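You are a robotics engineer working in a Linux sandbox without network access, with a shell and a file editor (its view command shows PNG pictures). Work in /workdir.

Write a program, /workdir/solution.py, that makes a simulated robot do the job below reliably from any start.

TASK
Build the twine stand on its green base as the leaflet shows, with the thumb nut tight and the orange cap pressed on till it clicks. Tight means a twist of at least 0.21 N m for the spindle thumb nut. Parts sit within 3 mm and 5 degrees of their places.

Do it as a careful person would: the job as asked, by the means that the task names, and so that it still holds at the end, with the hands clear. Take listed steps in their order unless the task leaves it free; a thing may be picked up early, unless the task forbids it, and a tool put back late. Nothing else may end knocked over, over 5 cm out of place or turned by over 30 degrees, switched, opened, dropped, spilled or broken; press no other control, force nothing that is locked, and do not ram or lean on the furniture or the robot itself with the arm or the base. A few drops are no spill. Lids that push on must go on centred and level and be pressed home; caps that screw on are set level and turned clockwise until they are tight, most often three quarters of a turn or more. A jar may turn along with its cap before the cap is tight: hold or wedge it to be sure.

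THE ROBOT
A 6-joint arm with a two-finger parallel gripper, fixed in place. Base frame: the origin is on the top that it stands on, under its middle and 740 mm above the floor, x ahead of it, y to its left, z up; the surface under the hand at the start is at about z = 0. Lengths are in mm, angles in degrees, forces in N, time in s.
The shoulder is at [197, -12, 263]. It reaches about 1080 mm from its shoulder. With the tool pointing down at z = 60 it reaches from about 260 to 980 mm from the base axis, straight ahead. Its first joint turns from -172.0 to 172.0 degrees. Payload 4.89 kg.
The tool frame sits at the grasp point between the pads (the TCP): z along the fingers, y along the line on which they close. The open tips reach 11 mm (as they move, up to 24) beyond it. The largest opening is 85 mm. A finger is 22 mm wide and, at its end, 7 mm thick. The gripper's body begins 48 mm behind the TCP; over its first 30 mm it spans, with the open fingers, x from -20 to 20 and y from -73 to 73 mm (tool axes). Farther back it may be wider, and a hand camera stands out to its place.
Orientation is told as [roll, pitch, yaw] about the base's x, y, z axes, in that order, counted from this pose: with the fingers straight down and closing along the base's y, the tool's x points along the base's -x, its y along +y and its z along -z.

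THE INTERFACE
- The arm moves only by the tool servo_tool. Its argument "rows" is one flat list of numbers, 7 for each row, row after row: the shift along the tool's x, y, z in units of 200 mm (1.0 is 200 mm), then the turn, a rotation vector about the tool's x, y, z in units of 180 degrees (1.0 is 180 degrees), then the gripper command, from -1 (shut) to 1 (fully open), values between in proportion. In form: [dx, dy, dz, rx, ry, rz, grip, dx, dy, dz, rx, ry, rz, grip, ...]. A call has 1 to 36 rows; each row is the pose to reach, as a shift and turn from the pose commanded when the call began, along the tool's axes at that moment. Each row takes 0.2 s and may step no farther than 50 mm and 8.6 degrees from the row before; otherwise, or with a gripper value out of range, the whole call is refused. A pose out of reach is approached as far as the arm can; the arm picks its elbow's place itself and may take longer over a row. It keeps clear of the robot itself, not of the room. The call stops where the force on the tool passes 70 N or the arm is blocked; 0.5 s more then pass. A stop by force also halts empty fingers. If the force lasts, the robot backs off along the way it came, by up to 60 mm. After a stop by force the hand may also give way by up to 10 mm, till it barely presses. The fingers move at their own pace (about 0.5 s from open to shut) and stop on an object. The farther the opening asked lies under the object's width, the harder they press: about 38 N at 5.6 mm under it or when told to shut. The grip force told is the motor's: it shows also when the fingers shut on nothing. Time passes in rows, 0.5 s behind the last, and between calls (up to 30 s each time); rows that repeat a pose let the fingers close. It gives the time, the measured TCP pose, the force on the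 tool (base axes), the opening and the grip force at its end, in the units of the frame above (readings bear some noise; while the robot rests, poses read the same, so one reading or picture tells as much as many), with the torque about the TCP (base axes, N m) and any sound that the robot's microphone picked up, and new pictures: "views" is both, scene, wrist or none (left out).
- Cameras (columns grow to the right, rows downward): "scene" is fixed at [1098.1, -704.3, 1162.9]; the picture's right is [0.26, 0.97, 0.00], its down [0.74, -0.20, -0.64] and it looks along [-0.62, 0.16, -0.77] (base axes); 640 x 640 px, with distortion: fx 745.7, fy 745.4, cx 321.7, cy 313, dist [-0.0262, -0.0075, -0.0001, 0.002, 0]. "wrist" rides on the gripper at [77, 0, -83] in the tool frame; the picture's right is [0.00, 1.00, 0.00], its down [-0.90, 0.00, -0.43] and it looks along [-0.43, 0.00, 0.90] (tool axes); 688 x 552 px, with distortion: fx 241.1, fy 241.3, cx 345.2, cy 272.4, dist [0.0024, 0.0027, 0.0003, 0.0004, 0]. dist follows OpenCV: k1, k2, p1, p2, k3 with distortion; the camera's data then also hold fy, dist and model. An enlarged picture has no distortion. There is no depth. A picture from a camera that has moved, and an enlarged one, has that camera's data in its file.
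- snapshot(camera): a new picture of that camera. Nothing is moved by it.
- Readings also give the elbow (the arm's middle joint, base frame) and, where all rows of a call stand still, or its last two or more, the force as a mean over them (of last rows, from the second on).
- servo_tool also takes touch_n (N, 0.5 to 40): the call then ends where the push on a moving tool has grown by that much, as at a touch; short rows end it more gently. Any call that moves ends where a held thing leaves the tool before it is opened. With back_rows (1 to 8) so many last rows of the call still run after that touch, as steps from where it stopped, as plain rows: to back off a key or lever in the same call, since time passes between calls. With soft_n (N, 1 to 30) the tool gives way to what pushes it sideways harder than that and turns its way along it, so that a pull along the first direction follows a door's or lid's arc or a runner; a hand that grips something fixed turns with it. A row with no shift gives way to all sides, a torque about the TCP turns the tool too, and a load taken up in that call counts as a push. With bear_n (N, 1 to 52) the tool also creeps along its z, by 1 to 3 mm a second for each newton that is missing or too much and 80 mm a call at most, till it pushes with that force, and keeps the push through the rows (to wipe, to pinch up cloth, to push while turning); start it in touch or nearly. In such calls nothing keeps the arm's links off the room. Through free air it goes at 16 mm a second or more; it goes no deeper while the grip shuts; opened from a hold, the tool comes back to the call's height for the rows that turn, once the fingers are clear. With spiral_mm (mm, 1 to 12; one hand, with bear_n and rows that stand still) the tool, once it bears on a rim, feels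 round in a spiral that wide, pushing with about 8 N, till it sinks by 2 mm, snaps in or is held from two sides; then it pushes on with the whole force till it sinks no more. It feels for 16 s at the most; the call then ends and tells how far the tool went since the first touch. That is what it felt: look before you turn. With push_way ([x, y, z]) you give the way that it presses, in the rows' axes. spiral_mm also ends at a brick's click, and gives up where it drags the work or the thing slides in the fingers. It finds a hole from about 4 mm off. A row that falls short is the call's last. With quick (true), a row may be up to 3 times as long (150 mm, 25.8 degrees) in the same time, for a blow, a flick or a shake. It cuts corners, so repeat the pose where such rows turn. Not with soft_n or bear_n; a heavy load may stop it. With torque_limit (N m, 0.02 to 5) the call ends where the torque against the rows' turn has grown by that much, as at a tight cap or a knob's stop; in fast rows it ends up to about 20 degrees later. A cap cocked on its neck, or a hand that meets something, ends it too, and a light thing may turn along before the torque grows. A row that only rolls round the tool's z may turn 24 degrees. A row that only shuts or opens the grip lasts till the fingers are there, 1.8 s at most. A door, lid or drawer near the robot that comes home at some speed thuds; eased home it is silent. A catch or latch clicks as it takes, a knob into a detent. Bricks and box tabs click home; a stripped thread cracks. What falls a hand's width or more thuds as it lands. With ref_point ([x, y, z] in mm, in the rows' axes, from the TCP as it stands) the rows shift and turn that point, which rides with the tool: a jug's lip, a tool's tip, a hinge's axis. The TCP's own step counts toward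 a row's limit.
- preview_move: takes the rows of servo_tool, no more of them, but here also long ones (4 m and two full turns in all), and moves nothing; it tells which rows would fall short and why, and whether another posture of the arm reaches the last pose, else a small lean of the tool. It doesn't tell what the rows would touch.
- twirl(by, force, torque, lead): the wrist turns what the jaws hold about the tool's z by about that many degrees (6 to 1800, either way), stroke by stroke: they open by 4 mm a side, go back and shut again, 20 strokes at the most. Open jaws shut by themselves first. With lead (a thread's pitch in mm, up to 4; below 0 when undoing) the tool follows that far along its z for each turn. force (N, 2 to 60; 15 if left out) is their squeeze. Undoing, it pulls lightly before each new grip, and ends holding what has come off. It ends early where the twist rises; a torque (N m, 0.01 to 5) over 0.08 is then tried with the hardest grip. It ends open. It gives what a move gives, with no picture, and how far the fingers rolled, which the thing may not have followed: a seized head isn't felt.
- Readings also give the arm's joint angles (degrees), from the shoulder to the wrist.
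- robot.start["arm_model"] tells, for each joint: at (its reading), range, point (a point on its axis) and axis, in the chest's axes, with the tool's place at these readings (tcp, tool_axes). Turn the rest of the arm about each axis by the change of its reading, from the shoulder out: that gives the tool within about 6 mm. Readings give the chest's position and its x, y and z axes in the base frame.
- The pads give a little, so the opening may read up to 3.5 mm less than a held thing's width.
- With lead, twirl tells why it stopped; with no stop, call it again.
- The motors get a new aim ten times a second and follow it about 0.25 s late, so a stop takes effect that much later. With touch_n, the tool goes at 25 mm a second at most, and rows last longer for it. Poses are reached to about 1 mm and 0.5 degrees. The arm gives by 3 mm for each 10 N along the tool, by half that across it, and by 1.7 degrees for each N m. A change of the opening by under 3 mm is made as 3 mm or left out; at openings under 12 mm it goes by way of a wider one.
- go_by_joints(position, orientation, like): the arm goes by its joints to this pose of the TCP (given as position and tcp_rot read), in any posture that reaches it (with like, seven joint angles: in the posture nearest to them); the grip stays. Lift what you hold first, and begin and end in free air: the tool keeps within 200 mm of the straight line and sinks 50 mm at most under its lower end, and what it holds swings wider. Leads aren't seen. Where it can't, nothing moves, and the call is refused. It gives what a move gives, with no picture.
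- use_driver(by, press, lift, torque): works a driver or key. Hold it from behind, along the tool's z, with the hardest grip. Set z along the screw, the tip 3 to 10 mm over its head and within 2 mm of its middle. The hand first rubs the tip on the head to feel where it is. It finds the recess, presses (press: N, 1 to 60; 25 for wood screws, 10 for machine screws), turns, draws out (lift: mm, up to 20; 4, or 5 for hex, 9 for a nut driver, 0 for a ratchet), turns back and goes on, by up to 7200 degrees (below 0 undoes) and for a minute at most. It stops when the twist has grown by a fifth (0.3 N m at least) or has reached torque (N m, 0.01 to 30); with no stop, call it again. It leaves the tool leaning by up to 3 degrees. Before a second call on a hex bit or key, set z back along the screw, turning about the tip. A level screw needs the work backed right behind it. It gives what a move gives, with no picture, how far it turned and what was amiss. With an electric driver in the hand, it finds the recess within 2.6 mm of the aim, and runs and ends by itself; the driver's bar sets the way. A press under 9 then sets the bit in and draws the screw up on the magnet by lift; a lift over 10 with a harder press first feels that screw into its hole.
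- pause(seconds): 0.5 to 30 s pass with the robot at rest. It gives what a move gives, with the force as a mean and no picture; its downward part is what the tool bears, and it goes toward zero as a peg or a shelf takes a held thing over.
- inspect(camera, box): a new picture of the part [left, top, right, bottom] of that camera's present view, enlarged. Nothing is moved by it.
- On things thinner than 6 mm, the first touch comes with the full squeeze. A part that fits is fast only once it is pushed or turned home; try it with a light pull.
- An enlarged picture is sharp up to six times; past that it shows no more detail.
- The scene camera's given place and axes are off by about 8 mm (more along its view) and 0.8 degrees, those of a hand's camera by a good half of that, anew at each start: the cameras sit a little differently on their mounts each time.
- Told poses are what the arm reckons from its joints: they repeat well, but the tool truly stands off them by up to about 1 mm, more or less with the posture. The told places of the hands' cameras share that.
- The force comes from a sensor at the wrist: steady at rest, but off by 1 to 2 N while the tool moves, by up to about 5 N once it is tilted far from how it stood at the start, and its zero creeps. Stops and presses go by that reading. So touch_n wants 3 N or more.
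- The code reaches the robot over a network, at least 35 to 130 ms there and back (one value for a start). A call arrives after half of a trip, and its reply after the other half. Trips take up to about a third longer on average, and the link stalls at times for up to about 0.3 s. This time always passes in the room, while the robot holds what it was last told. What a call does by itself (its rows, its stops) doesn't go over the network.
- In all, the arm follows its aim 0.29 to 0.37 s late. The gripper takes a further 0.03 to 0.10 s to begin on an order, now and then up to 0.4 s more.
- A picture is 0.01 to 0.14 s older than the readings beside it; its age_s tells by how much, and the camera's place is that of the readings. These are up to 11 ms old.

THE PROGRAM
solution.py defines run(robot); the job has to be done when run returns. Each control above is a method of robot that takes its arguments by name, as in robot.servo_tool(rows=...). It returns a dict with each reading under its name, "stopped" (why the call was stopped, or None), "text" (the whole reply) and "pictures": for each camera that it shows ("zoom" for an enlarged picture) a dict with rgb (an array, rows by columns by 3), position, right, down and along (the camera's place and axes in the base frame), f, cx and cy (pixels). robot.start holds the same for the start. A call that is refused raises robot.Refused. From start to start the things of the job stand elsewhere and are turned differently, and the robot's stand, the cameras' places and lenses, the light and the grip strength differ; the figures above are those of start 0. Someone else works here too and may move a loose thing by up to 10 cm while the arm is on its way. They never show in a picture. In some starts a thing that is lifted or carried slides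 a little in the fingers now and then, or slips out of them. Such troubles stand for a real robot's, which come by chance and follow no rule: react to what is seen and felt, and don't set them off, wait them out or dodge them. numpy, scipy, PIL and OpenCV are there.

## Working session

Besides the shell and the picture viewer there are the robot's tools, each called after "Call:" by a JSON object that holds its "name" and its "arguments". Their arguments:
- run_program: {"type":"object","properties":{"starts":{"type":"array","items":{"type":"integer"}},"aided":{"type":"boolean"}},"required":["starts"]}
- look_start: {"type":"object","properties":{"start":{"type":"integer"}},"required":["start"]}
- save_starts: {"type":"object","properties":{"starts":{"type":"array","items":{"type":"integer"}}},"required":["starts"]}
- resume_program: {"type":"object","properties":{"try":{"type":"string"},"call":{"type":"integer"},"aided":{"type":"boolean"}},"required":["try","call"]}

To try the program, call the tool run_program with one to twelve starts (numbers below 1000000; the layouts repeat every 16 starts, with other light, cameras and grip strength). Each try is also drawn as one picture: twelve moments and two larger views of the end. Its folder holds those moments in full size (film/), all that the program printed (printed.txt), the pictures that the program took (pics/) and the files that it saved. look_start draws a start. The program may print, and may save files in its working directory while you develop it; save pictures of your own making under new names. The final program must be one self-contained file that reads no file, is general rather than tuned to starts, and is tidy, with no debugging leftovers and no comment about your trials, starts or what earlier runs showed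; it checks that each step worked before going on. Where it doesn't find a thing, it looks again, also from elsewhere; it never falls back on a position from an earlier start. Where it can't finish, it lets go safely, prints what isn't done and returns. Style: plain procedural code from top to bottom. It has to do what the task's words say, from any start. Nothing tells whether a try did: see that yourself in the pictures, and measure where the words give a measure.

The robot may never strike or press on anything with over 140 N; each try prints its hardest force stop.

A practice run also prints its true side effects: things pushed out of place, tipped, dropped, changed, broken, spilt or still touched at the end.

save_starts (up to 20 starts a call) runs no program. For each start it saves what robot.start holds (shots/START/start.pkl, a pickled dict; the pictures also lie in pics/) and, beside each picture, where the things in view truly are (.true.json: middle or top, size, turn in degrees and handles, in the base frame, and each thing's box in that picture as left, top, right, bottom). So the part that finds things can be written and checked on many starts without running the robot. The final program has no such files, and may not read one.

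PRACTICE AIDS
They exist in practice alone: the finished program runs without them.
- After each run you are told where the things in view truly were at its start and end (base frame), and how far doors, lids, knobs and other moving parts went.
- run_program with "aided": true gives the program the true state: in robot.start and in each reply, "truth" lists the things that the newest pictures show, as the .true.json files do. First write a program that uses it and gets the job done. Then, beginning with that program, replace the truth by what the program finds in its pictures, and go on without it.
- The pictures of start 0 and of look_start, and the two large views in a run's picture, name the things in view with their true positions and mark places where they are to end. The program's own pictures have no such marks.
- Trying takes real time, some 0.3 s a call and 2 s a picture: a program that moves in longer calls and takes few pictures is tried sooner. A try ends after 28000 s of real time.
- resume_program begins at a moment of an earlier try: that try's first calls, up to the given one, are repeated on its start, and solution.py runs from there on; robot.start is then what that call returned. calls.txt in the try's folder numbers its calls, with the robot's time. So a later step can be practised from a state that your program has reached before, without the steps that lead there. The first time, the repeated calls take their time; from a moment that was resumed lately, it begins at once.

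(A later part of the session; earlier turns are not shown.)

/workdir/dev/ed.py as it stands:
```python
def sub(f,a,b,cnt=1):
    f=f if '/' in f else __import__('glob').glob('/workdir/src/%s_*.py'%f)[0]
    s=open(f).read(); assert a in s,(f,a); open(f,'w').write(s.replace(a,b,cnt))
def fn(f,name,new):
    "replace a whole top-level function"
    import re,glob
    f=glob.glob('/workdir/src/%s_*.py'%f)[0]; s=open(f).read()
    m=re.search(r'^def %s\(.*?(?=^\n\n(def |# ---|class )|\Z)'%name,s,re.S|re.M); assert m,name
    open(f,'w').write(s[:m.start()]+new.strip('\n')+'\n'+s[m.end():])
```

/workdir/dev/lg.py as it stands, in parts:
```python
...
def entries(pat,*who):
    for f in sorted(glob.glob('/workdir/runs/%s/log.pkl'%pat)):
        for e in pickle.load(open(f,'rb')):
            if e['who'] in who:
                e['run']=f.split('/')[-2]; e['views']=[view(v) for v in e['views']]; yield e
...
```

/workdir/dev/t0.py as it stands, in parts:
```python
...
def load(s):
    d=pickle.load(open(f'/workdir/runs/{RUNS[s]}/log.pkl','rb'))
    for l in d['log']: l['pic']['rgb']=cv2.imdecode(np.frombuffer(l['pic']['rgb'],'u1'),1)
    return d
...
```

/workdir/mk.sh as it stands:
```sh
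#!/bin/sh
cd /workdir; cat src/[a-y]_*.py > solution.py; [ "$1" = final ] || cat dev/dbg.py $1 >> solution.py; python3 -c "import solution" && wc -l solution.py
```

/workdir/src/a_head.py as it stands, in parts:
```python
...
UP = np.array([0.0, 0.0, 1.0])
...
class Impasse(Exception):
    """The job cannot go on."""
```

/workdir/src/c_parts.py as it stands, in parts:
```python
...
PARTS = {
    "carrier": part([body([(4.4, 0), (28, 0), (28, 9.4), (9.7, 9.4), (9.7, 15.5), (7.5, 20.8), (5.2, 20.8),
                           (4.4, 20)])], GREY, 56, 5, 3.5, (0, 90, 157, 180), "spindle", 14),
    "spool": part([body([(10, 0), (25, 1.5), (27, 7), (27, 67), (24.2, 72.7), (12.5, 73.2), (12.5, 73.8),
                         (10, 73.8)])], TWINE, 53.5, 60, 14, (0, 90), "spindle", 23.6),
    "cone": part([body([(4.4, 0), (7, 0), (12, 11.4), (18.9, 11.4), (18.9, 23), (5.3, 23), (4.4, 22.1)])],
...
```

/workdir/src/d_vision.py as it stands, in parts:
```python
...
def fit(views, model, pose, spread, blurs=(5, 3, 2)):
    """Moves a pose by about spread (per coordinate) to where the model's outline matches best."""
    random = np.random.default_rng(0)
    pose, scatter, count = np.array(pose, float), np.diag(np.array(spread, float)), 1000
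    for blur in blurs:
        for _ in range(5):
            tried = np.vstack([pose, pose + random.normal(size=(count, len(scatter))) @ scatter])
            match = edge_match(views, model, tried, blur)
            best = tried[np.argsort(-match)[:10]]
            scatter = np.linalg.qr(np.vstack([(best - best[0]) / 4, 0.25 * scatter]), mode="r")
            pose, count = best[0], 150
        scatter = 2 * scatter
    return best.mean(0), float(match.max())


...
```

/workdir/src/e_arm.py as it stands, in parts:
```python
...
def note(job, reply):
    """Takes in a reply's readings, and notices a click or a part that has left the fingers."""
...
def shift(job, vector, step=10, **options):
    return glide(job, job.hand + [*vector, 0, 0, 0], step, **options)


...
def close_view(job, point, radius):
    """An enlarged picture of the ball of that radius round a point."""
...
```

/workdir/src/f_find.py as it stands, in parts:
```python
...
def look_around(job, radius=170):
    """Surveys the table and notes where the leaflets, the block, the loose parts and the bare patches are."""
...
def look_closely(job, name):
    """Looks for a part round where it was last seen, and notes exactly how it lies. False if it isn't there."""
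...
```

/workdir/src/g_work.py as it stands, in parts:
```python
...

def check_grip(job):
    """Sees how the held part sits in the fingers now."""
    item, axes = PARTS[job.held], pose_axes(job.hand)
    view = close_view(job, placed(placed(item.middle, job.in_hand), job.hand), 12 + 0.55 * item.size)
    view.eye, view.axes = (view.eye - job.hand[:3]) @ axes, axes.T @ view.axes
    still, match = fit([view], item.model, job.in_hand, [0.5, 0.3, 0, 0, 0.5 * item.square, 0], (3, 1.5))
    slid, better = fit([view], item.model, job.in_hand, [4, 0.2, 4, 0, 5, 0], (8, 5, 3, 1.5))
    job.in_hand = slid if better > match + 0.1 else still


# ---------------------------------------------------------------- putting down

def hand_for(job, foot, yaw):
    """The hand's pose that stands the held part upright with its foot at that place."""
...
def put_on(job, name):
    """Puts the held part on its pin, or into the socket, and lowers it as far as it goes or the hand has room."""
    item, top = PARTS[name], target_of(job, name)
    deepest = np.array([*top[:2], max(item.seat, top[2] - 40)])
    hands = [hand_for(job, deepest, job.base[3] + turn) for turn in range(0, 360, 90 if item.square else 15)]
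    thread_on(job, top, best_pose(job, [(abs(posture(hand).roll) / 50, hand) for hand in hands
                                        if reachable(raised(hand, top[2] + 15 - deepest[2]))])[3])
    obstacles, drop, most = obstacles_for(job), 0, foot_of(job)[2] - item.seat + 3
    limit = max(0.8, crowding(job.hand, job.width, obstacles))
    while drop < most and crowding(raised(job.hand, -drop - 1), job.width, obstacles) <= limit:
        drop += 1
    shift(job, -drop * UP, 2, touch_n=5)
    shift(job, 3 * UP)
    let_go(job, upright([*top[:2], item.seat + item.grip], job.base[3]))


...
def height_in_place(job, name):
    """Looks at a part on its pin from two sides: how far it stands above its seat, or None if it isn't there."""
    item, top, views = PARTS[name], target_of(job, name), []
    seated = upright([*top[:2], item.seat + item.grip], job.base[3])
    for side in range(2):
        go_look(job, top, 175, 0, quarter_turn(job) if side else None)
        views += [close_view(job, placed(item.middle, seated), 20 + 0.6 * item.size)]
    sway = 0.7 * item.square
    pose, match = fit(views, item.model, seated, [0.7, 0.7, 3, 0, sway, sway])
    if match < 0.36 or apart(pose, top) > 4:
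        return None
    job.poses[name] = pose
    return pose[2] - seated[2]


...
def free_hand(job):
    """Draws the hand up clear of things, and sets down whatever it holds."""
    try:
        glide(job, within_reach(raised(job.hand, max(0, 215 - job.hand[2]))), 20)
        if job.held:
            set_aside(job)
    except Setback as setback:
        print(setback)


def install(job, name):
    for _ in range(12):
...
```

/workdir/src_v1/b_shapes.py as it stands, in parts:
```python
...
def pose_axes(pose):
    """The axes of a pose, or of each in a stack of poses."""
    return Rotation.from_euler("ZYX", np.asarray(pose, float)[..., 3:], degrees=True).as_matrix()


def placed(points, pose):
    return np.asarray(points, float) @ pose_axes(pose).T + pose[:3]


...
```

```bash
cd /workdir && ls runs; grep -h twirl runs/017_*/printed.txt | sed -e 's/\[[^]]*\]//g' | cut -c1-330 | head -30; cat dev/x2.py; cat dev/lg.py dev/u3.py
```

```text
002_start3
003_start3
005_start3
006_start3
007_start3
008_start3
009_start3
010_start3
011_start0
011_start11
011_start12
011_start6
012_start1
012_start10
012_start11
012_start13
012_start14
012_start15
012_start2
012_start24
012_start4
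012_start5
012_start7
012_start9
013_start3
014_start0
014_start1
014_start2
014_start4
014_start5
014_start6
015_start0
016_start0
017_start0
017_start10
017_start11
017_start12
017_start13
017_start7
017_start9
018_start7
    call 212 twirl {'by': 720, 'lead': 1.25, 'torque': 0.3}  F  w 44.3 | fingers rolled: 720.0; strokes: 6
    call 213 twirl {'by': 720, 'lead': 1.25, 'torque': 0.3}  F  w 44.3 | fingers rolled: 720.0; strokes: 6
    call 214 twirl {'by': 720, 'lead': 1.25, 'torque': 0.3}  F  w 44.3 | fingers rolled: 720.0; strokes: 6
    call 215 twirl {'by': 720, 'lead': 1.25, 'torque': 0.3}  F  w 44.3 | fingers rolled: 29.0; strokes: 2; stopped: the twist at the wrist rose to the torque asked for
    call 263 twirl {'by': 720, 'lead': 1.25, 'torque': 0.3}  F  w 44.5 | fingers rolled: 720.0; strokes: 6
    call 264 twirl {'by': 720, 'lead': 1.25, 'torque': 0.3}  F  w 44.5 | fingers rolled: 720.0; strokes: 6
    call 265 twirl {'by': 720, 'lead': 1.25, 'torque': 0.3}  F  w 44.5 | fingers rolled: 720.0; strokes: 6
    call 266 twirl {'by': 720, 'lead': 1.25, 'torque': 0.3}  F  w 43.5 | fingers rolled: 151.0; strokes: 4; stopped: the twist at the wrist rose to the torque asked for
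    call 212 twirl {'by': 720, 'lead': 1.25, 'torque': 0.3}  F  w 45.1 | fingers rolled: 720.0; strokes: 6
    call 213 twirl {'by': 720, 'lead': 1.25, 'torque': 0.3}  F  w 45.1 | fingers rolled: 720.0; strokes: 6
    call 214 twirl {'by': 720, 'lead': 1.25, 'torque': 0.3}  F  w 44.8 | fingers rolled: 720.0; strokes: 6
    call 215 twirl {'by': 720, 'lead': 1.25, 'torque': 0.3}  F  w 44.5 | fingers rolled: 720.0; strokes: 9
    call 216 twirl {'by': 720, 'lead': 1.25, 'torque': 0.3}  F  w 44.5 | fingers rolled: 500.0; strokes: 8
    call 235 twirl {'by': 720, 'lead': 1.25, 'torque': 0.3}  F  w 44.5 | fingers rolled: 690.0; strokes: 8
    call 236 twirl {'by': 720, 'lead': 1.25, 'torque': 0.3}  F  w 44.5 | fingers rolled: 209.0; strokes: 5; stopped: the twist at the wrist rose to the torque asked for
    call 210 twirl {'by': 720, 'lead': 1.25, 'torque': 0.3}  F  w 44.9 | fingers rolled: 720.0; strokes: 6
    call 211 twirl {'by': 720, 'lead': 1.25, 'torque': 0.3}  F  w 44.9 | fingers rolled: 720.0; strokes: 6
    call 212 twirl {'by': 720, 'lead': 1.25, 'torque': 0.3}  F  w 45.2 | fingers rolled: 720.0; strokes: 6
    call 213 twirl {'by': 720, 'lead': 1.25, 'torque': 0.3}  F  w 45.2 | fingers rolled: 78.0; strokes: 3; stopped: the twist at the wrist rose to the torque asked for
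    call 259 twirl {'by': 720, 'lead': 1.25, 'torque': 0.3}  F  w 44.9 | fingers rolled: 720.0; strokes: 6
    call 260 twirl {'by': 720, 'lead': 1.25, 'torque': 0.3}  F  w 44.9 | fingers rolled: 720.0; strokes: 6
    call 261 twirl {'by': 720, 'lead': 1.25, 'torque': 0.3}  F  w 44.9 | fingers rolled: 720.0; strokes: 6
    call 262 twirl {'by': 720, 'lead': 1.25, 'torque': 0.3}  F  w 45.1 | fingers rolled: 77.0; strokes: 3; stopped: the twist at the wrist rose to the torque asked for
    call 217 twirl {'by': 720, 'lead': 1.25, 'torque': 0.3}  F  w 44.9 | fingers rolled: 720.0; strokes: 6
    call 218 twirl {'by': 720, 'lead': 1.25, 'torque': 0.3}  F  w 44.4 | fingers rolled: 720.0; strokes: 6
    call 219 twirl {'by': 720, 'lead': 1.25, 'torque': 0.3}  F  w 44.4 | fingers rolled: 720.0; strokes: 6
    call 220 twirl {'by': 720, 'lead': 1.25, 'torque': 0.3}  F  w 44.4 | fingers rolled: 81.0; strokes: 3; stopped: the twist at the wrist rose to the torque asked for
    call 210 twirl {'by': 720, 'lead': 1.25, 'torque': 0.3}  F  w 44.5 | fingers rolled: 720.0; strokes: 6
    call 211 twirl {'by': 720, 'lead': 1.25, 'torque': 0.3}  F  w 43.9 | fingers rolled: 720.0; strokes: 6
    call 212 twirl {'by': 720, 'lead': 1.25, 'torque': 0.3}  F  w 43.9 | fingers rolled: 720.0; strokes: 6
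def _run(robot):
    job = _resume(robot, '017_start7', 59)
    job.poses['carrier'][2] = 5
    pick_up(job, 'carrier'); check_grip(job)
    top = target_of(job, 'carrier')
    for off, kw in [(2, dict(touch_n=5)), (2, dict(touch_n=8, soft_n=2)), (2, dict(soft_n=2)), (-2, dict(touch_n=8, soft_n=3)), (-2, dict(touch_n=10)), (0, dict(touch_n=8, soft_n=2))]:
        yaw = job.hand[3]
        travel(job, hand_for(job, top + 15 * UP, yaw))
        glide(job, hand_for(job, top - 3 * UP, yaw), 4)
        shift(job, off * heading(yaw)); follow(job, [job.hand] * 3)
        print('before', off, kw, job.hand, job.force)
        shift(job, -50 * UP, 2, **kw); print('   after', job.hand, job.force, job.reply['text'][-150:].replace('\n', '|'))
        follow(job, [job.hand] * 3); print('   rest', job.hand, job.force)
        glide(job, hand_for(job, np.r_[top[:2], foot_of(job)[2]], yaw), 2)
        shift(job, 70 * UP, 5); check_grip(job)
import sys,glob,pickle,cv2,numpy as np
from types import SimpleNamespace
exec(''.join(open(f).read() for f in sorted(glob.glob('/workdir/src/[a-y]_*.py'))))
np.set_printoptions(precision=2,suppress=True,linewidth=200)
def view(d):
    d=dict(d); png=d.pop('png'); return SimpleNamespace(rgb=cv2.imdecode(np.frombuffer(png,'u1'),1),cache={},**d)
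def entries(pat,*who):
    for f in sorted(glob.glob('/workdir/runs/%s/log.pkl'%pat)):
        for e in pickle.load(open(f,'rb')):
            if e['who'] in who:
                e['run']=f.split('/')[-2]; e['views']=[view(v) for v in e['views']]; yield e
def tile(v,model,p,text,size=300,zoom=.75):
    im = np.clip(v.rgb.astype('f4') * 130 / np.median(v.rgb.max(2)), 0, 255).astype('u1')
    pt, _ = outline(model, pose_axes(p).T @ (v.eye - p[:3])); uv = project(v, placed(pt, p))
    c = (uv.min(0) + uv.max(0)) / 2; h = (uv.max(0) - uv.min(0)).max() * zoom
    k = size / (2 * h); M = np.array([[k, 0, size / 2 - k * c[0]], [0, k, size / 2 - k * c[1]]])
    im = cv2.warpAffine(im, M, (size, size), flags=cv2.INTER_AREA)
    for q in uv @ M[:, :2].T + M[:, 2]: cv2.circle(im, (int(q[0] * 16), int(q[1] * 16)), 12, (0, 255, 255), -1, cv2.LINE_AA, 4)
    cv2.putText(im, text, (3, 14), 0, .45, (255, 255, 0), 1); return im
def sheet(T,out,cols=4):
    T=list(T)
    while len(T)%cols: T.append(0*T[0])
    cv2.imwrite(out,np.vstack([np.hstack(T[i:i+cols]) for i in range(0,len(T),cols)])[...,::-1])
exec(open('/workdir/dev/lg.py').read())
R={}
for e in entries('017_*','check_grip'):
    t=e['truth']
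    if not t: continue
    it=PARTS[e['name']]; c=(np.array(t['centre'])-e['hand'][:3])@pose_axes(e['hand'])
    R.setdefault(e['name'],[]).append(np.r_[c-placed(it.middle,e['pose']),c-placed(it.middle,e['out'][0]),t['tilt']-abs(e['hand'][4]+e['pose'][4]),e['out'][1]])
for n,a in R.items():
    a=np.array(a); print(n,len(a),'mean',a.mean(0),'\n      sd',a.std(0),'\n      max',np.abs(a).max(0),'min m %.2f'%a[:,-1].min())
R={}
for e in entries('017_*','rest'):
    t=e['truth']
    if t: R.setdefault(e['name'],[]).append(np.r_[np.array(t['centre'])-placed(PARTS[e['name']].middle,e['out'][0]),e['out'][1]])
for n,a in R.items():
    a=np.array(a); print('rest',n,len(a),'mean',a.mean(0),'sd',a.std(0),'min m %.2f'%a[:,-1].min())
```

```bash
cd /workdir && python3 dev/u3.py; cat dev/u4.py dev/u5.py
```

```text
carrier 16 mean [ -1.23   0.02   1.1   -1.45  -0.02   1.1  -11.32   0.57] 
      sd [ 1.74  0.54  1.63  1.52  0.61  1.63 43.58  0.05] 
      max [  7.62   0.89   6.62   6.68   1.21   6.62 180.1    0.63] min m 0.42
spool 14 mean [ 0.1  -0.03  0.01  0.23 -0.06  0.01  0.13  0.49] 
      sd [0.83 0.42 0.37 0.73 0.5  0.37 0.48 0.02] 
      max [1.87 1.12 0.65 1.77 0.83 0.65 0.9  0.53] min m 0.44
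cone 14 mean [-0.58 -0.1   0.55 -0.59 -0.1   0.55  0.52  0.56] 
      sd [0.74 0.58 0.72 0.6  0.69 0.72 0.87 0.03] 
      max [2.78 1.3  2.44 2.14 1.4  2.44 1.9  0.59] min m 0.49
nut 14 mean [-0.2  -0.17  0.08 -0.24 -0.18  0.08  1.04  0.55] 
      sd [0.66 0.41 0.29 0.58 0.36 0.29 0.61 0.04] 
      max [1.35 0.84 0.56 1.16 0.69 0.56 2.   0.6 ] min m 0.44
post 14 mean [-0.41 -0.14 -0.07 -0.44 -0.16 -0.07  0.12  0.67] 
      sd [0.37 0.58 0.42 0.62 0.54 0.42 0.45 0.04] 
      max [1.2  1.4  1.09 1.52 1.42 1.1  0.82 0.74] min m 0.62
pulley 14 mean [-0.28 -0.1   0.4  -0.49 -0.12  0.4  -0.04  0.53] 
      sd [0.58 0.48 0.8  0.6  0.49 0.8  0.38 0.05] 
      max [1.21 0.94 1.58 1.41 0.91 1.58 0.9  0.63] min m 0.44
weight 14 mean [-0.78  0.04  1.27 -1.12  0.03  1.27 -0.05  0.52] 
      sd [0.62 0.34 0.96 0.65 0.42 0.96 0.3  0.03] 
      max [2.16 0.58 3.04 2.26 1.05 3.04 1.   0.56] min m 0.47
cap 14 mean [-0.43 -0.12  1.35 -0.82 -0.13  1.35 -0.05  0.63] 
      sd [0.65 0.5  0.46 0.63 0.6  0.46 0.37 0.08] 
      max [1.49 0.79 2.13 1.92 1.16 2.13 0.8  0.73] min m 0.42
rest carrier 9 mean [ 0.28 -0.24  2.12  0.6 ] sd [0.62 0.48 3.04 0.03] min m 0.56
rest spool 7 mean [-0.02 -0.26  0.    0.48] sd [0.53 0.65 0.39 0.02] min m 0.44
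rest cone 9 mean [ 0.03 -0.03  0.45  0.65] sd [0.37 0.52 0.66 0.04] min m 0.59
rest nut 7 mean [ 0.09 -0.23  0.09  0.6 ] sd [0.73 0.58 0.35 0.05] min m 0.54
rest post 7 mean [ 0.37 -0.03  0.03  0.58] sd [0.31 0.49 0.38 0.02] min m 0.57
rest pulley 7 mean [-0.12 -0.29  0.26  0.73] sd [0.55 0.5  0.85 0.02] min m 0.70
rest weight 8 mean [-0.04  0.04  1.9   0.63] sd [0.39 0.5  0.67 0.02] min m 0.59
rest cap 7 mean [-0.05 -0.21  1.11  0.67] sd [0.5  0.59 0.38 0.01] min m 0.67
exec(open('/workdir/dev/lg.py').read())
T=[]
for pat,who,name,k in ('017_start7','height_in_place','nut',1),('017_start9','check_grip','cap',1),('017_start11','rest','weight',1),('017_start7','rest','carrier',1),('017_start7','height_in_place','carrier',1),('017_start11','check_grip','weight',1):
    for e in [e for e in entries(pat,who) if e['name']==name][:2 if who=='check_grip' else 1]:
        for v in e['views']: T+=[tile(v,PARTS[name].model,e['out'][0],'%s %s %.2f'%(pat[4:],who,e['out'][1]),320)]
sheet(T,'pics/s.png',4)
exec(open('/workdir/dev/lg.py').read())
for blurs in (3,1.5),(4,2.5):
  print(blurs)
  R={}
  for e in entries('017_*','rest','pick_up','check_grip'):
    t=e['truth']; it=PARTS[e['name']]
    if not t or (t['tilt']>3): continue
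    c=np.array(t['centre']); c[2]=round(c[2]-it.height/2)+it.height/2 if e['who']=='check_grip' else {0:0,1:14}[int(c[2]>it.height/2+10)]+it.height/2+6*(e['name']=='post')
    for k,v in enumerate(e['views']):
        ax=pose_axes(v.hand)
        if e['who']=='check_grip':
            if abs(e['pose'][4])>3: continue
            p=np.r_[(np.array(t['centre'])-v.hand[:3])@ax-it.middle,e['pose'][3:]]; ax=np.eye(3)
        else: p=upright(c-it.middle,t['yaw'])
        q,m=fit([v],it.model,p,[1,1,0,0,0,0],blurs)
        R.setdefault((e['name'],e['who']+str(k)),[]).append(np.r_[((q-p)[:3]@ax)[:2],m])
  for n in PARTS:
    print('%-8s'%n,*['%s x %5.2f±%.2f y %5.2f±%.2f m %.2f/%.2f |'%(w[:5],a[:,0].mean(),a[:,0].std(),a[:,1].mean(),a[:,1].std(),a[:,2].mean(),a[:,2].min()) for w in ('rest0','rest1','pick_up0','check_grip0') for a in [np.array(R[n,w])]])
```

```bash
cd /workdir && cat > dev/u6.py <<'E'
exec(open('/workdir/dev/lg.py').read())
import sys
R={}
E=list(entries('017_*','check_grip'))[int(sys.argv[1])::4]
for e in E:
    it=PARTS[e['name']]; v=e['views']
    base,m0=fit(v,it.model,e['pose'],[0.5,0.3,0.5,0,0.5*it.square,0],(4,2.5))
    out=[]
    for d in (0,0,0),(0,3,0),(0,7,0),(0,3,8),(4,0,0):
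        p=base+[d[0],0,d[1],0,d[2],0]
        s='%s:'%(d,)
        for sp,bl in ([0.5,0.3,0,0,0.5*it.square,0],(4,2.5)),([0,0.3,4,0,0,0],(6,4,2.5)),([0,0.3,4,0,5,0],(6,4,2.5)),([4,0.3,4,0,5,0],(6,4,2.5)):
            q,m=fit(v,it.model,p,sp,bl); out+=[np.r_[(q-base)[[0,2,4]],m-m0]]
    R.setdefault(e['name'],[]).append(np.array(out).reshape(5,4,4))
pickle.dump(R,open('/tmp/u6_%s.pkl'%sys.argv[1],'wb'))
E
time (python3 dev/u6.py 0 & python3 dev/u6.py 1; wait)
python3 - <<'E'
import pickle,numpy as np
np.set_printoptions(precision=2,suppress=True,linewidth=220)
A=[pickle.load(open('/tmp/u6_%d.pkl'%i,'rb')) for i in (0,1)]
for n in dict.fromkeys([*A[0],*A[1]]):
    a=np.array(A[0].get(n,[])+A[1].get(n,[])); print(n,len(a))
    for i,d in enumerate([(0,0,0),(0,3,0),(0,7,0),(0,3,8),(4,0,0)]):
        print('  ',d,*['|x%4.1f z%4.1f p%4.1f m%5.2f..%5.2f'%(*np.abs(a[:,i,k,:3]).mean(0),a[:,i,k,3].min(),a[:,i,k,3].max()) for k in range(4)])
E
```

```text
carrier 7
   (0, 0, 0) |x 0.0 z 0.0 p 0.0 m-0.00.. 0.01 |x 0.0 z 0.1 p 0.0 m-0.00.. 0.01 |x 0.0 z 0.1 p 1.0 m-0.01.. 0.02 |x 0.5 z 0.6 p 1.2 m-0.03.. 0.02
   (0, 3, 0) |x 2.1 z 3.0 p 0.0 m-0.30..-0.07 |x 0.0 z 0.1 p 0.0 m-0.00.. 0.00 |x 0.0 z 0.1 p 1.3 m-0.01.. 0.02 |x 0.5 z 0.5 p 1.3 m-0.03.. 0.02
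   (0, 7, 0) |x 1.7 z 7.0 p 0.0 m-0.44..-0.33 |x 0.0 z 0.1 p 0.0 m-0.00.. 0.00 |x 0.0 z 0.1 p 1.1 m-0.01.. 0.02 |x 0.4 z 0.4 p 1.2 m-0.03.. 0.02
   (0, 3, 8) |x 2.1 z 3.0 p 8.0 m-0.31..-0.18 |x 0.0 z 2.4 p 8.0 m-0.18..-0.01 |x 0.0 z 0.1 p 1.1 m-0.01.. 0.02 |x 0.4 z 0.4 p 1.1 m-0.03.. 0.02
   (4, 0, 0) |x 1.7 z 0.0 p 0.0 m-0.35..-0.15 |x 4.0 z 4.6 p 0.0 m-0.33..-0.24 |x 4.0 z 4.3 p 3.1 m-0.39..-0.17 |x 0.4 z 0.5 p 1.2 m-0.03.. 0.02
cone 5
   (0, 0, 0) |x 0.0 z 0.0 p 0.0 m-0.00.. 0.00 |x 0.0 z 0.1 p 0.0 m-0.01..-0.00 |x 0.0 z 0.0 p 0.4 m-0.01.. 0.00 |x 0.9 z 1.1 p 1.1 m-0.03..-0.00
   (0, 3, 0) |x 2.1 z 3.0 p 0.0 m-0.14..-0.05 |x 0.0 z 0.1 p 0.0 m-0.01..-0.00 |x 0.0 z 0.0 p 0.3 m-0.01.. 0.00 |x 0.8 z 1.1 p 0.9 m-0.03..-0.00
   (0, 7, 0) |x 2.8 z 7.0 p 0.0 m-0.40..-0.21 |x 0.0 z 0.1 p 0.0 m-0.01.. 0.00 |x 0.0 z 0.0 p 0.3 m-0.01.. 0.00 |x 0.5 z 0.6 p 0.8 m-0.01.. 0.00
   (0, 3, 8) |x 2.0 z 3.0 p 8.0 m-0.23..-0.19 |x 0.0 z 2.5 p 8.0 m-0.23..-0.14 |x 0.0 z 0.0 p 0.3 m-0.01.. 0.00 |x 0.9 z 1.1 p 1.0 m-0.04..-0.00
   (4, 0, 0) |x 2.7 z 0.0 p 0.0 m-0.38..-0.24 |x 4.0 z 5.3 p 0.0 m-0.26..-0.13 |x 4.0 z 5.0 p 3.5 m-0.18..-0.08 |x 0.9 z 1.1 p 1.1 m-0.03..-0.00
post 5
   (0, 0, 0) |x 0.2 z 0.0 p 0.2 m-0.00.. 0.00 |x 0.0 z 0.2 p 0.0 m-0.12.. 0.00 |x 0.0 z 1.2 p 2.9 m-0.11..-0.00 |x 2.8 z 3.4 p 2.5 m-0.11..-0.00
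   (0, 3, 0) |x 1.9 z 3.0 p 1.1 m-0.09..-0.02 |x 0.0 z 0.2 p 0.0 m-0.12.. 0.00 |x 0.0 z 1.5 p 3.4 m-0.11..-0.00 |x 3.6 z 5.4 p 4.8 m-0.11..-0.01
   (0, 7, 0) |x 2.0 z 7.0 p 1.1 m-0.15..-0.11 |x 0.0 z 0.2 p 0.0 m-0.11.. 0.00 |x 0.0 z 1.3 p 3.4 m-0.04.. 0.01 |x 3.4 z 4.1 p 4.2 m-0.14..-0.00
   (0, 3, 8) |x 1.9 z 3.0 p 6.1 m-0.11..-0.08 |x 0.0 z 2.7 p 8.0 m-0.15..-0.01 |x 0.0 z 1.8 p 4.5 m-0.03..-0.01 |x 4.5 z 5.1 p 5.6 m-0.08..-0.02
   (4, 0, 0) |x 1.3 z 0.0 p 1.1 m-0.07.. 0.01 |x 4.0 z 2.7 p 0.0 m-0.16..-0.04 |x 4.0 z 3.3 p 2.7 m-0.11..-0.03 |x 5.6 z 6.3 p 3.3 m-0.11..-0.00
weight 5
   (0, 0, 0) |x 0.0 z 0.0 p 0.0 m-0.00.. 0.00 |x 0.0 z 0.1 p 0.0 m-0.02.. 0.00 |x 0.0 z 0.1 p 1.0 m-0.01.. 0.01 |x 1.2 z 1.5 p 2.2 m-0.04.. 0.00
   (0, 3, 0) |x 2.1 z 3.0 p 0.0 m-0.15..-0.09 |x 0.0 z 0.2 p 0.0 m-0.03.. 0.00 |x 0.0 z 0.0 p 0.9 m-0.01.. 0.01 |x 1.4 z 1.7 p 3.2 m-0.04.. 0.00
   (0, 7, 0) |x 2.4 z 7.0 p 0.0 m-0.43..-0.33 |x 0.0 z 0.1 p 0.0 m-0.03..-0.00 |x 0.0 z 0.0 p 1.0 m-0.01.. 0.01 |x 0.7 z 0.9 p 1.5 m-0.00.. 0.01
   (0, 3, 8) |x 2.1 z 3.0 p 8.0 m-0.25..-0.14 |x 0.0 z 0.7 p 8.0 m-0.21..-0.13 |x 0.0 z 0.0 p 0.9 m-0.01.. 0.01 |x 1.0 z 1.3 p 2.0 m-0.02.. 0.00
   (4, 0, 0) |x 1.5 z 0.0 p 0.0 m-0.35.. 0.00 |x 4.0 z 5.0 p 0.0 m-0.20..-0.15 |x 4.0 z 4.9 p 5.4 m-0.16..-0.09 |x 1.5 z 1.9 p 2.6 m-0.03.. 0.00
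spool 9
   (0, 0, 0) |x 0.0 z 0.0 p 0.0 m-0.00.. 0.00 |x 0.0 z 0.2 p 0.0 m-0.02.. 0.00 |x 0.0 z 0.3 p 1.0 m-0.05.. 0.04 |x 1.8 z 1.5 p 2.2 m-0.10.. 0.03
   (0, 3, 0) |x 1.7 z 3.0 p 0.0 m-0.11..-0.06 |x 0.0 z 0.2 p 0.0 m-0.02.. 0.00 |x 0.0 z 0.2 p 1.0 m-0.04.. 0.03 |x 1.9 z 1.6 p 2.3 m-0.10.. 0.03
   (0, 7, 0) |x 2.4 z 7.0 p 0.0 m-0.22..-0.15 |x 0.0 z 0.2 p 0.0 m-0.03.. 0.00 |x 0.0 z 0.2 p 1.0 m-0.04.. 0.04 |x 1.5 z 1.3 p 2.0 m-0.08.. 0.04
   (0, 3, 8) |x 2.4 z 3.0 p 8.0 m-0.20..-0.12 |x 0.0 z 1.2 p 8.0 m-0.18..-0.12 |x 0.0 z 0.3 p 1.3 m-0.04.. 0.04 |x 1.6 z 1.3 p 2.2 m-0.08.. 0.04
   (4, 0, 0) |x 1.4 z 0.0 p 0.0 m-0.16..-0.08 |x 4.0 z 3.4 p 0.0 m-0.17..-0.08 |x 4.0 z 3.9 p 3.6 m-0.13..-0.09 |x 1.6 z 1.4 p 2.3 m-0.09.. 0.03
nut 9
   (0, 0, 0) |x 0.0 z 0.0 p 0.0 m-0.00.. 0.00 |x 0.0 z 0.1 p 0.0 m-0.05..-0.00 |x 0.0 z 0.1 p 1.6 m-0.06.. 0.04 |x 0.9 z 1.0 p 2.8 m-0.07.. 0.01
   (0, 3, 0) |x 2.2 z 3.0 p 0.0 m-0.16..-0.07 |x 0.0 z 0.1 p 0.0 m-0.05..-0.00 |x 0.0 z 0.2 p 2.0 m-0.06.. 0.01 |x 0.8 z 0.8 p 2.3 m-0.04.. 0.02
   (0, 7, 0) |x 3.7 z 7.0 p 0.0 m-0.38..-0.22 |x 0.0 z 0.1 p 0.0 m-0.05..-0.00 |x 0.0 z 0.2 p 1.3 m-0.05.. 0.04 |x 0.8 z 0.9 p 2.9 m-0.07.. 0.02
   (0, 3, 8) |x 2.1 z 3.0 p 8.0 m-0.22..-0.16 |x 0.0 z 0.2 p 8.0 m-0.20..-0.13 |x 0.0 z 0.1 p 1.8 m-0.06.. 0.04 |x 0.8 z 1.0 p 2.3 m-0.07.. 0.02
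   (4, 0, 0) |x 1.0 z 0.0 p 0.0 m-0.32.. 0.00 |x 4.0 z 5.2 p 0.0 m-0.28..-0.20 |x 4.0 z 4.6 p 6.8 m-0.16..-0.04 |x 0.6 z 0.7 p 2.5 m-0.04.. 0.02
pulley 9
   (0, 0, 0) |x 0.0 z 0.0 p 0.0 m-0.02.. 0.00 |x 0.0 z 0.2 p 0.0 m-0.08..-0.00 |x 0.0 z 0.4 p 2.7 m-0.14.. 0.00 |x 0.7 z 0.7 p 2.5 m-0.16.. 0.00
   (0, 3, 0) |x 2.0 z 3.0 p 0.0 m-0.14..-0.08 |x 0.0 z 0.2 p 0.0 m-0.10..-0.00 |x 0.0 z 0.2 p 1.6 m-0.12.. 0.00 |x 0.6 z 0.6 p 2.2 m-0.16.. 0.00
   (0, 7, 0) |x 2.6 z 7.0 p 0.0 m-0.33..-0.13 |x 0.0 z 0.2 p 0.0 m-0.09..-0.00 |x 0.0 z 0.2 p 1.1 m-0.11.. 0.00 |x 0.6 z 0.7 p 1.6 m-0.08.. 0.00
   (0, 3, 8) |x 1.9 z 3.0 p 8.0 m-0.24..-0.13 |x 0.0 z 1.6 p 8.0 m-0.28..-0.12 |x 0.0 z 0.2 p 1.0 m-0.11.. 0.00 |x 0.5 z 0.5 p 1.3 m-0.16.. 0.00
   (4, 0, 0) |x 1.8 z 0.0 p 0.0 m-0.31.. 0.00 |x 4.0 z 5.9 p 0.0 m-0.29..-0.11 |x 4.0 z 4.9 p 4.6 m-0.20..-0.11 |x 0.6 z 0.5 p 2.3 m-0.16.. 0.00
cap 9
   (0, 0, 0) |x 0.0 z 0.0 p 0.0 m-0.00.. 0.01 |x 0.0 z 0.0 p 0.0 m-0.08..-0.00 |x 0.0 z 0.1 p 3.4 m-0.07.. 0.02 |x 0.4 z 0.5 p 4.7 m-0.05.. 0.02
   (0, 3, 0) |x 2.2 z 3.0 p 0.0 m-0.20..-0.07 |x 0.0 z 0.0 p 0.0 m-0.09..-0.00 |x 0.0 z 0.1 p 3.9 m-0.08.. 0.02 |x 0.5 z 0.6 p 5.5 m-0.03.. 0.02
   (0, 7, 0) |x 0.7 z 7.0 p 0.0 m-0.39..-0.19 |x 0.0 z 0.0 p 0.0 m-0.09.. 0.00 |x 0.0 z 0.1 p 3.6 m-0.08.. 0.02 |x 0.7 z 0.8 p 5.4 m-0.04.. 0.02
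   (0, 3, 8) |x 2.2 z 3.0 p 8.0 m-0.21..-0.02 |x 0.0 z 0.2 p 8.0 m-0.11.. 0.02 |x 0.0 z 0.1 p 3.4 m-0.03.. 0.02 |x 0.3 z 0.3 p 4.0 m-0.05.. 0.02
   (4, 0, 0) |x 4.5 z 0.0 p 0.0 m-0.40..-0.16 |x 4.0 z 5.9 p 0.0 m-0.30..-0.02 |x 4.0 z 6.1 p 5.5 m-0.32..-0.01 |x 0.5 z 0.6 p 4.9 m-0.03.. 0.02
real	1m59.924s
user	3m48.666s
sys	0m5.435s
```

```bash
cd /workdir && cat > /tmp/e.py <<'E'
exec(open('/workdir/dev/ed.py').read())
fn('g','check_grip','''
def check_grip(job):
    """Sees how the held part sits in the fingers now: as before, or sunk, or turned too, or slid any way."""
    item, axes = PARTS[job.held], pose_axes(job.hand)
    view = close_view(job, placed(placed(item.middle, job.in_hand), job.hand), 12 + 0.55 * item.size)
    view.eye, view.axes = (view.eye - job.hand[:3]) @ axes, axes.T @ view.axes
    pose, match = fit([view], item.model, job.in_hand, [0.3, 0.3, 0, 0, 0.5 * item.square, 0], (4, 2.5))
    for along, turn in (0, 0), (0, 5), (4, 5):
        slid, better = fit([view], item.model, job.in_hand, [along, 0.3, 4, 0, turn, 0], (6, 4, 2.5))
        if better > match + 0.05:
            pose, match = slid, better
    job.in_hand = pose * [1, 0, 1, 1, 1, 1]
''')
sub('g','''    shift(job, -drop * UP, 2, touch_n=5)
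    shift(job, 3 * UP)''','''    shift(job, -drop * UP, 2, touch_n=8, soft_n=2)
    shift(job, 3 * UP)''')
sub('g','''[0.7, 0.7, 3, 0, sway, sway])
    if match < 0.36''','''[0.7, 0.7, 3, 0, sway, sway], (5, 3.5, 2.5))
    if match < 0.32''')
sub('g','''    for _ in range(5):
        tight = tight or "rose to the torque" in note(job, job.robot.twirl(by=720, lead=1.25, torque=0.3))["text"]
''','''    for _ in range(5):
        tight = tight or "rose to the torque" in note(job, job.robot.twirl(by=720, lead=1.25, torque=0.25))["text"]
    note(job, job.robot.twirl(by=45, lead=1.25, torque=0.3))
''')
fn('f','locate','''
def follow_leads(job, name):
    """Looks closely where a part was last seen, and once more if something else there was taken for it."""
    for _ in range(2):
        leads = len(job.false_leads[name])
        if look_closely(job, name):
            return True
        if len(job.false_leads[name]) == leads:
            break
    del job.poses[name]
    return False


def locate(job, name):
    """Finds a loose part: where it was, else by surveying the table in ever wider rings, twice over."""
    for radii in (170, 170, 220, 270), (120, 220, 320, 370):
        job.false_leads[name] = []
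        for radius in radii:
            if name not in job.poses:
                look_around(job, radius)
            if name in job.poses and follow_leads(job, name):
                return
    raise Impasse(f"the {name} was not found")
''')
sub('g','''    except Setback as setback:
        print(setback)


def install''','''    except (Setback, job.robot.Refused) as trouble:
        print(trouble)


def install''')
E
python3 /tmp/e.py; ./mk.sh
```

```text
1162 solution.py
```

Call:
{"name": "run_program", "arguments": {"starts": [1,2,4,5,6,8,14,15,3], "aided": true}}

```text
start 1: the program ran to its end; ended at 1065 s after 557 calls; force stops 0; side effects: none; picture: runs/019_start1/film.png
truly, at the start (base frame, mm): spool carrier middle [738.0, -58.0, 11.0], turned -54.0 degrees; twine spool middle [833.0, -50.0, 37.0], turned -88.0 degrees; centring cone middle [570.0, -105.0, 12.0], turned -46.0 degrees; square guide post middle [714.0, -328.0, 61.0], turned -180.0 degrees; guide pulley middle [548.0, -240.0, 7.0], turned -49.0 degrees; drag weight middle [849.0, -191.0, 6.0], turned -118.0 degrees; spindle thumb nut middle [618.0, -102.0, 8.0], turned 56.0 degrees; post cap middle [927.0, -278.0, 9.0], turned 131.0 degrees; medium round battery middle [382.0, -223.0, 25.0], turned -155.0 degrees
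truly, at the end (base frame, mm): spool carrier middle [704.0, -188.0, 24.0], turned -127.0 degrees; twine spool middle [705.0, -188.0, 61.0], turned -163.0 degrees; centring cone middle [705.0, -188.0, 98.0], turned -121.0 degrees; square guide post middle [602.0, -188.0, 69.0], turned 0.0 degrees; guide pulley middle [603.0, -188.0, 96.0], turned 27.0 degrees; drag weight middle [603.0, -188.0, 109.0], turned -55.0 degrees; spindle thumb nut middle [704.0, -188.0, 118.0], turned -73.0 degrees; post cap middle [602.0, -188.0, 124.0], turned 42.0 degrees; drilled beech block middle [664.0, -328.0, 13.0], turned -180.0 degrees; medium round battery middle [382.0, -223.0, 25.0], turned -155.0 degrees; medium round battery middle [382.0, -298.0, 25.0], turned -130.0 degrees; large round battery middle [316.0, -188.0, 31.0], turned 130.0 degrees; large round battery middle [316.0, -263.0, 31.0], turned 155.0 degrees; twine stand leaflet middle [683.0, -512.0, 133.0], turned 178.0 degrees; large round battery middle [316.0, -338.0, 31.0], turned -180.0 degrees
..............................................................................................................................................................................................................................................................................................................................................................................................................................................................................................................................................................................................................................................................................................................................................................................................................................................................................................................................................................................................................................................................................................................................................................................................................................................................................................................................................................................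...................................................................................................................................................................................................................................................................................................................................................................................................................................................................................................................................................................................................................................................................................................................................................................................................................................................................................................................................................................................................................................................................................................................................................................................................
cpu 168 calls 557

start 2: the program ran to its end; ended at 822 s after 390 calls; force stops 0; side effects: none; picture: runs/019_start2/film.png
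truly, at the start (base frame, mm): spool carrier middle [554.0, -128.0, 11.0], turned -108.0 degrees; twine spool middle [797.0, -231.0, 37.0], turned -102.0 degrees; centring cone middle [750.0, -427.0, 12.0], turned 101.0 degrees; square guide post middle [623.0, -429.0, 61.0], turned 177.0 degrees; guide pulley middle [349.0, -170.0, 7.0], turned -7.0 degrees; drag weight middle [711.0, -331.0, 6.0], turned -21.0 degrees; spindle thumb nut middle [352.0, -359.0, 8.0], turned -119.0 degrees; post cap middle [570.0, -343.0, 9.0], turned 166.0 degrees; large round battery middle [217.0, -388.0, 31.0], turned 180.0 degrees; medium round battery middle [283.0, -348.0, 25.0], turned -130.0 degrees; large round battery middle [217.0, -313.0, 31.0], turned 155.0 degrees; medium round battery middle [283.0, -273.0, 25.0], turned -155.0 degrees; large round battery middle [217.0, -238.0, 31.0], turned 130.0 degrees; battery leaflet middle [45.0, -577.0, 133.0], turned 180.0 degrees; battery case lid middle [45.0, -393.0, 43.0], turned 180.0 degrees; twine stand leaflet middle [565.0, -577.0, 133.0], turned 180.0 degrees
truly, at the end (base frame, mm): spool carrier middle [605.0, -238.0, 24.0], turned 176.0 degrees; twine spool middle [605.0, -239.0, 61.0], turned -178.0 degrees; centring cone middle [605.0, -238.0, 98.0], turned 177.0 degrees; square guide post middle [503.0, -238.0, 69.0], turned -180.0 degrees; guide pulley middle [503.0, -238.0, 96.0], turned 25.0 degrees; drag weight middle [502.0, -238.0, 109.0], turned -83.0 degrees; spindle thumb nut middle [605.0, -238.0, 118.0], turned -110.0 degrees; post cap middle [503.0, -238.0, 124.0], turned 137.0 degrees; drilled beech block middle [573.0, -426.0, 13.0], turned 177.0 degrees; medium round battery middle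 [283.0, -273.0, 25.0], turned -155.0 degrees; medium round battery middle [283.0, -348.0, 25.0], turned -130.0 degrees; large round battery middle [217.0, -238.0, 31.0], turned 130.0 degrees; large round battery middle [217.0, -313.0, 31.0], turned 155.0 degrees; twine stand leaflet middle [565.0, -577.0, 133.0], turned 180.0 degrees; large round battery middle [217.0, -388.0, 31.0], turned 180.0 degrees
.......................................................................................................................................................................................................................................................................................................................................................................................................................................................................................................................................................................................................................................................................................................................................................................................................................................................................................................................................................................................................................................................................................................................................................................................................................................................................................................................................................................................................................................................................................................................................................................................................................................................................................................................................................................................................................................................................................................................................................................................................................................................................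..........................................................................................................................................................................................................................................................................................................................................................................................................................................................................................................
cpu 118 calls 390

start 4: the program ran to its end; ended at 743 s after 391 calls; force stops 0; side effects: none; picture: runs/019_start4/film.png
truly, at the start (base frame, mm): spool carrier middle [307.0, -747.0, 11.0], turned 49.0 degrees; twine spool middle [493.0, -660.0, 37.0], turned -5.0 degrees; centring cone middle [248.0, -794.0, 12.0], turned -141.0 degrees; square guide post middle [195.0, -695.0, 61.0], turned 127.0 degrees; guide pulley middle [384.0, -511.0, 7.0], turned 139.0 degrees; drag weight middle [259.0, -388.0, 6.0], turned -95.0 degrees; spindle thumb nut middle [383.0, -654.0, 8.0], turned 34.0 degrees; post cap middle [60.0, -450.0, 9.0], turned 44.0 degrees; medium round battery middle [-11.0, -411.0, 25.0], turned -175.0 degrees; medium round battery middle [42.0, -358.0, 25.0], turned 160.0 degrees; large round battery middle [-33.0, -339.0, 31.0], turned 110.0 degrees; large round battery middle [-86.0, -392.0, 31.0], turned 135.0 degrees; large round battery middle [21.0, -286.0, 31.0], turned 85.0 degrees; drilled beech block middle [164.0, -656.0, 13.0], turned 127.0 degrees; twine stand leaflet middle [27.0, -772.0, 133.0], turned 135.0 degrees; battery case lid middle [-211.0, -274.0, 43.0], turned 135.0 degrees
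truly, at the end (base frame, mm): spool carrier middle [295.0, -561.0, 24.0], turned -40.0 degrees; twine spool middle [295.0, -561.0, 61.0], turned -80.0 degrees; centring cone middle [295.0, -561.0, 98.0], turned -66.0 degrees; square guide post middle [223.0, -489.0, 69.0], turned 135.0 degrees; guide pulley middle [223.0, -489.0, 96.0], turned 152.0 degrees; drag weight middle [223.0, -488.0, 109.0], turned -77.0 degrees; spindle thumb nut middle [295.0, -561.0, 118.0], turned -140.0 degrees; post cap middle [223.0, -489.0, 124.0], turned 45.0 degrees; drilled beech block middle [165.0, -656.0, 13.0], turned 127.0 degrees; medium round battery middle [42.0, -358.0, 25.0], turned 160.0 degrees; medium round battery middle [-11.0, -411.0, 25.0], turned -175.0 degrees; large round battery middle [21.0, -286.0, 31.0], turned 85.0 degrees; large round battery middle [-33.0, -339.0, 31.0], turned 110.0 degrees; twine stand leaflet middle [27.0, -772.0, 133.0], turned 135.0 degrees
............................................................................................................................................................................................................................................................................................................................................................................................................................................................................................................................................................................................................................................................................................................................................................................................................................................................................................................................................................................................................................................................................................................................................................................................................................................................................................................................................................................................................................................................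.....................................................................................................................................................................................................................................................................................................................................................................................................................................................................................................................................................................................................................................................................................................................................................................................................................................................................................................................................................................................................................................................................................................................
cpu 115 calls 391

start 5: the program ran to its end; ended at 1084 s after 626 calls; force stops 3, the hardest at 70 N; side effects: none; picture: runs/019_start5/film.png
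truly, at the start (base frame, mm): spool carrier middle [865.0, -341.0, 11.0], turned -15.0 degrees; twine spool middle [882.0, -251.0, 37.0], turned -53.0 degrees; centring cone middle [465.0, -357.0, 12.0], turned 59.0 degrees; square guide post middle [712.0, -329.0, 61.0], turned 166.0 degrees; guide pulley middle [507.0, -349.0, 7.0], turned 122.0 degrees; drag weight middle [528.0, -244.0, 6.0], turned -3.0 degrees; spindle thumb nut middle [512.0, -293.0, 8.0], turned -102.0 degrees; post cap middle [934.0, -181.0, 9.0], turned 85.0 degrees; battery leaflet middle [145.0, -527.0, 133.0], turned 180.0 degrees; battery case lid middle [145.0, -343.0, 43.0], turned 180.0 degrees; large round battery middle [317.0, -338.0, 31.0], turned -180.0 degrees; large round battery middle [317.0, -263.0, 31.0], turned 155.0 degrees; medium round battery middle [383.0, -298.0, 25.0], turned -130.0 degrees
truly, at the end (base frame, mm): spool carrier middle [705.0, -188.0, 24.0], turned -78.0 degrees; twine spool middle [706.0, -188.0, 61.0], turned 33.0 degrees; centring cone middle [705.0, -188.0, 98.0], turned 150.0 degrees; square guide post middle [603.0, -188.0, 69.0], turned 180.0 degrees; guide pulley middle [603.0, -188.0, 96.0], turned -163.0 degrees; drag weight middle [603.0, -188.0, 109.0], turned 74.0 degrees; spindle thumb nut middle [705.0, -188.0, 118.0], turned -75.0 degrees; post cap middle [666.0, -187.0, 23.0], turned 81.0 degrees; drilled beech block middle [663.0, -317.0, 13.0], turned 166.0 degrees; medium round battery middle [383.0, -223.0, 25.0], turned -155.0 degrees; medium round battery middle [383.0, -298.0, 25.0], turned -130.0 degrees; twine stand leaflet middle [591.0, -514.0, 133.0], turned 178.0 degrees; large round battery middle [317.0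, -188.0, 31.0], turned 130.0 degrees; large round battery middle [317.0, -263.0, 31.0], turned 155.0 degrees; large round battery middle [317.0, -338.0, 31.0], turned -180.0 degrees
.........................................................................................................................................................................................................................................................................................................................................................................................................................................................................................................................................................................................................................................................................................................................................................................................................................................................................................................................................................................................................................................................................................................................................................................................................................................................................................................................................................................................................................................................................................................................................................................................................................................................................................................................................................................................................................................................................................................................................................................................................................................................................................................................................................................................................................................................................................................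........................................................................................................................................................................................................................................................................
cpu 177 calls 626

start 6: the program ran to its end; ended at 820 s after 439 calls; force stops 0; side effects: none; picture: runs/019_start6/film.png
truly, at the start (base frame, mm): spool carrier middle [832.0, -58.0, 11.0], turned 127.0 degrees; twine spool middle [875.0, -231.0, 37.0], turned -138.0 degrees; centring cone middle [606.0, -261.0, 13.0], turned 92.0 degrees; square guide post middle [714.0, -327.0, 61.0], turned -180.0 degrees; guide pulley middle [443.0, -180.0, 7.0], turned 41.0 degrees; drag weight middle [522.0, -256.0, 6.0], turned -160.0 degrees; spindle thumb nut middle [657.0, -42.0, 8.0], turned -126.0 degrees; post cap middle [780.0, -345.0, 9.0], turned -165.0 degrees; large round battery middle [316.0, -338.0, 31.0], turned -180.0 degrees; medium round battery middle [382.0, -298.0, 25.0], turned -130.0 degrees; battery leaflet middle [145.0, -527.0, 133.0], turned -180.0 degrees; twine stand leaflet middle [723.0, -516.0, 133.0], turned 178.0 degrees; large round battery middle [316.0, -263.0, 31.0], turned 155.0 degrees
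truly, at the end (base frame, mm): spool carrier middle [705.0, -188.0, 24.0], turned 55.0 degrees; twine spool middle [705.0, -188.0, 61.0], turned -47.0 degrees; centring cone middle [705.0, -188.0, 98.0], turned 134.0 degrees; square guide post middle [602.0, -188.0, 69.0], turned -180.0 degrees; guide pulley middle [602.0, -188.0, 96.0], turned 57.0 degrees; drag weight middle [602.0, -188.0, 109.0], turned -171.0 degrees; spindle thumb nut middle [704.0, -187.0, 118.0], turned 168.0 degrees; post cap middle [602.0, -188.0, 124.0], turned -74.0 degrees; drilled beech block middle [664.0, -328.0, 13.0], turned -180.0 degrees; medium round battery middle [382.0, -223.0, 25.0], turned -155.0 degrees; medium round battery middle [382.0, -298.0, 25.0], turned -130.0 degrees; large round battery middle [316.0, -188.0, 31.0], turned 130.0 degrees; large round battery middle [316.0, -263.0, 31.0], turned 155.0 degrees; twine stand leaflet middle [723.0, -516.0, 133.0], turned 178.0 degrees; large round battery middle [316.0, -338.0, 31.0], turned -180.0 degrees
.............................................................................................................................................................................................................................................................................................................................................................................................................................................................................................................................................................................................................................................................................................................................................................................................................................................................................................................................................................................................................................................................................................................................................................................................................................................................................................................................................................................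....................................................................................................................................................................................................................................................................................................................................................................................................................................................................................................................................................................................................................................................................................................................................................................................................................................................................................................................................................................................................................................................................................................................................................................................................
cpu 134 calls 439

start 8: the program ran to its end; ended at 840 s after 439 calls; force stops 0; side effects: none; picture: runs/019_start8/film.png
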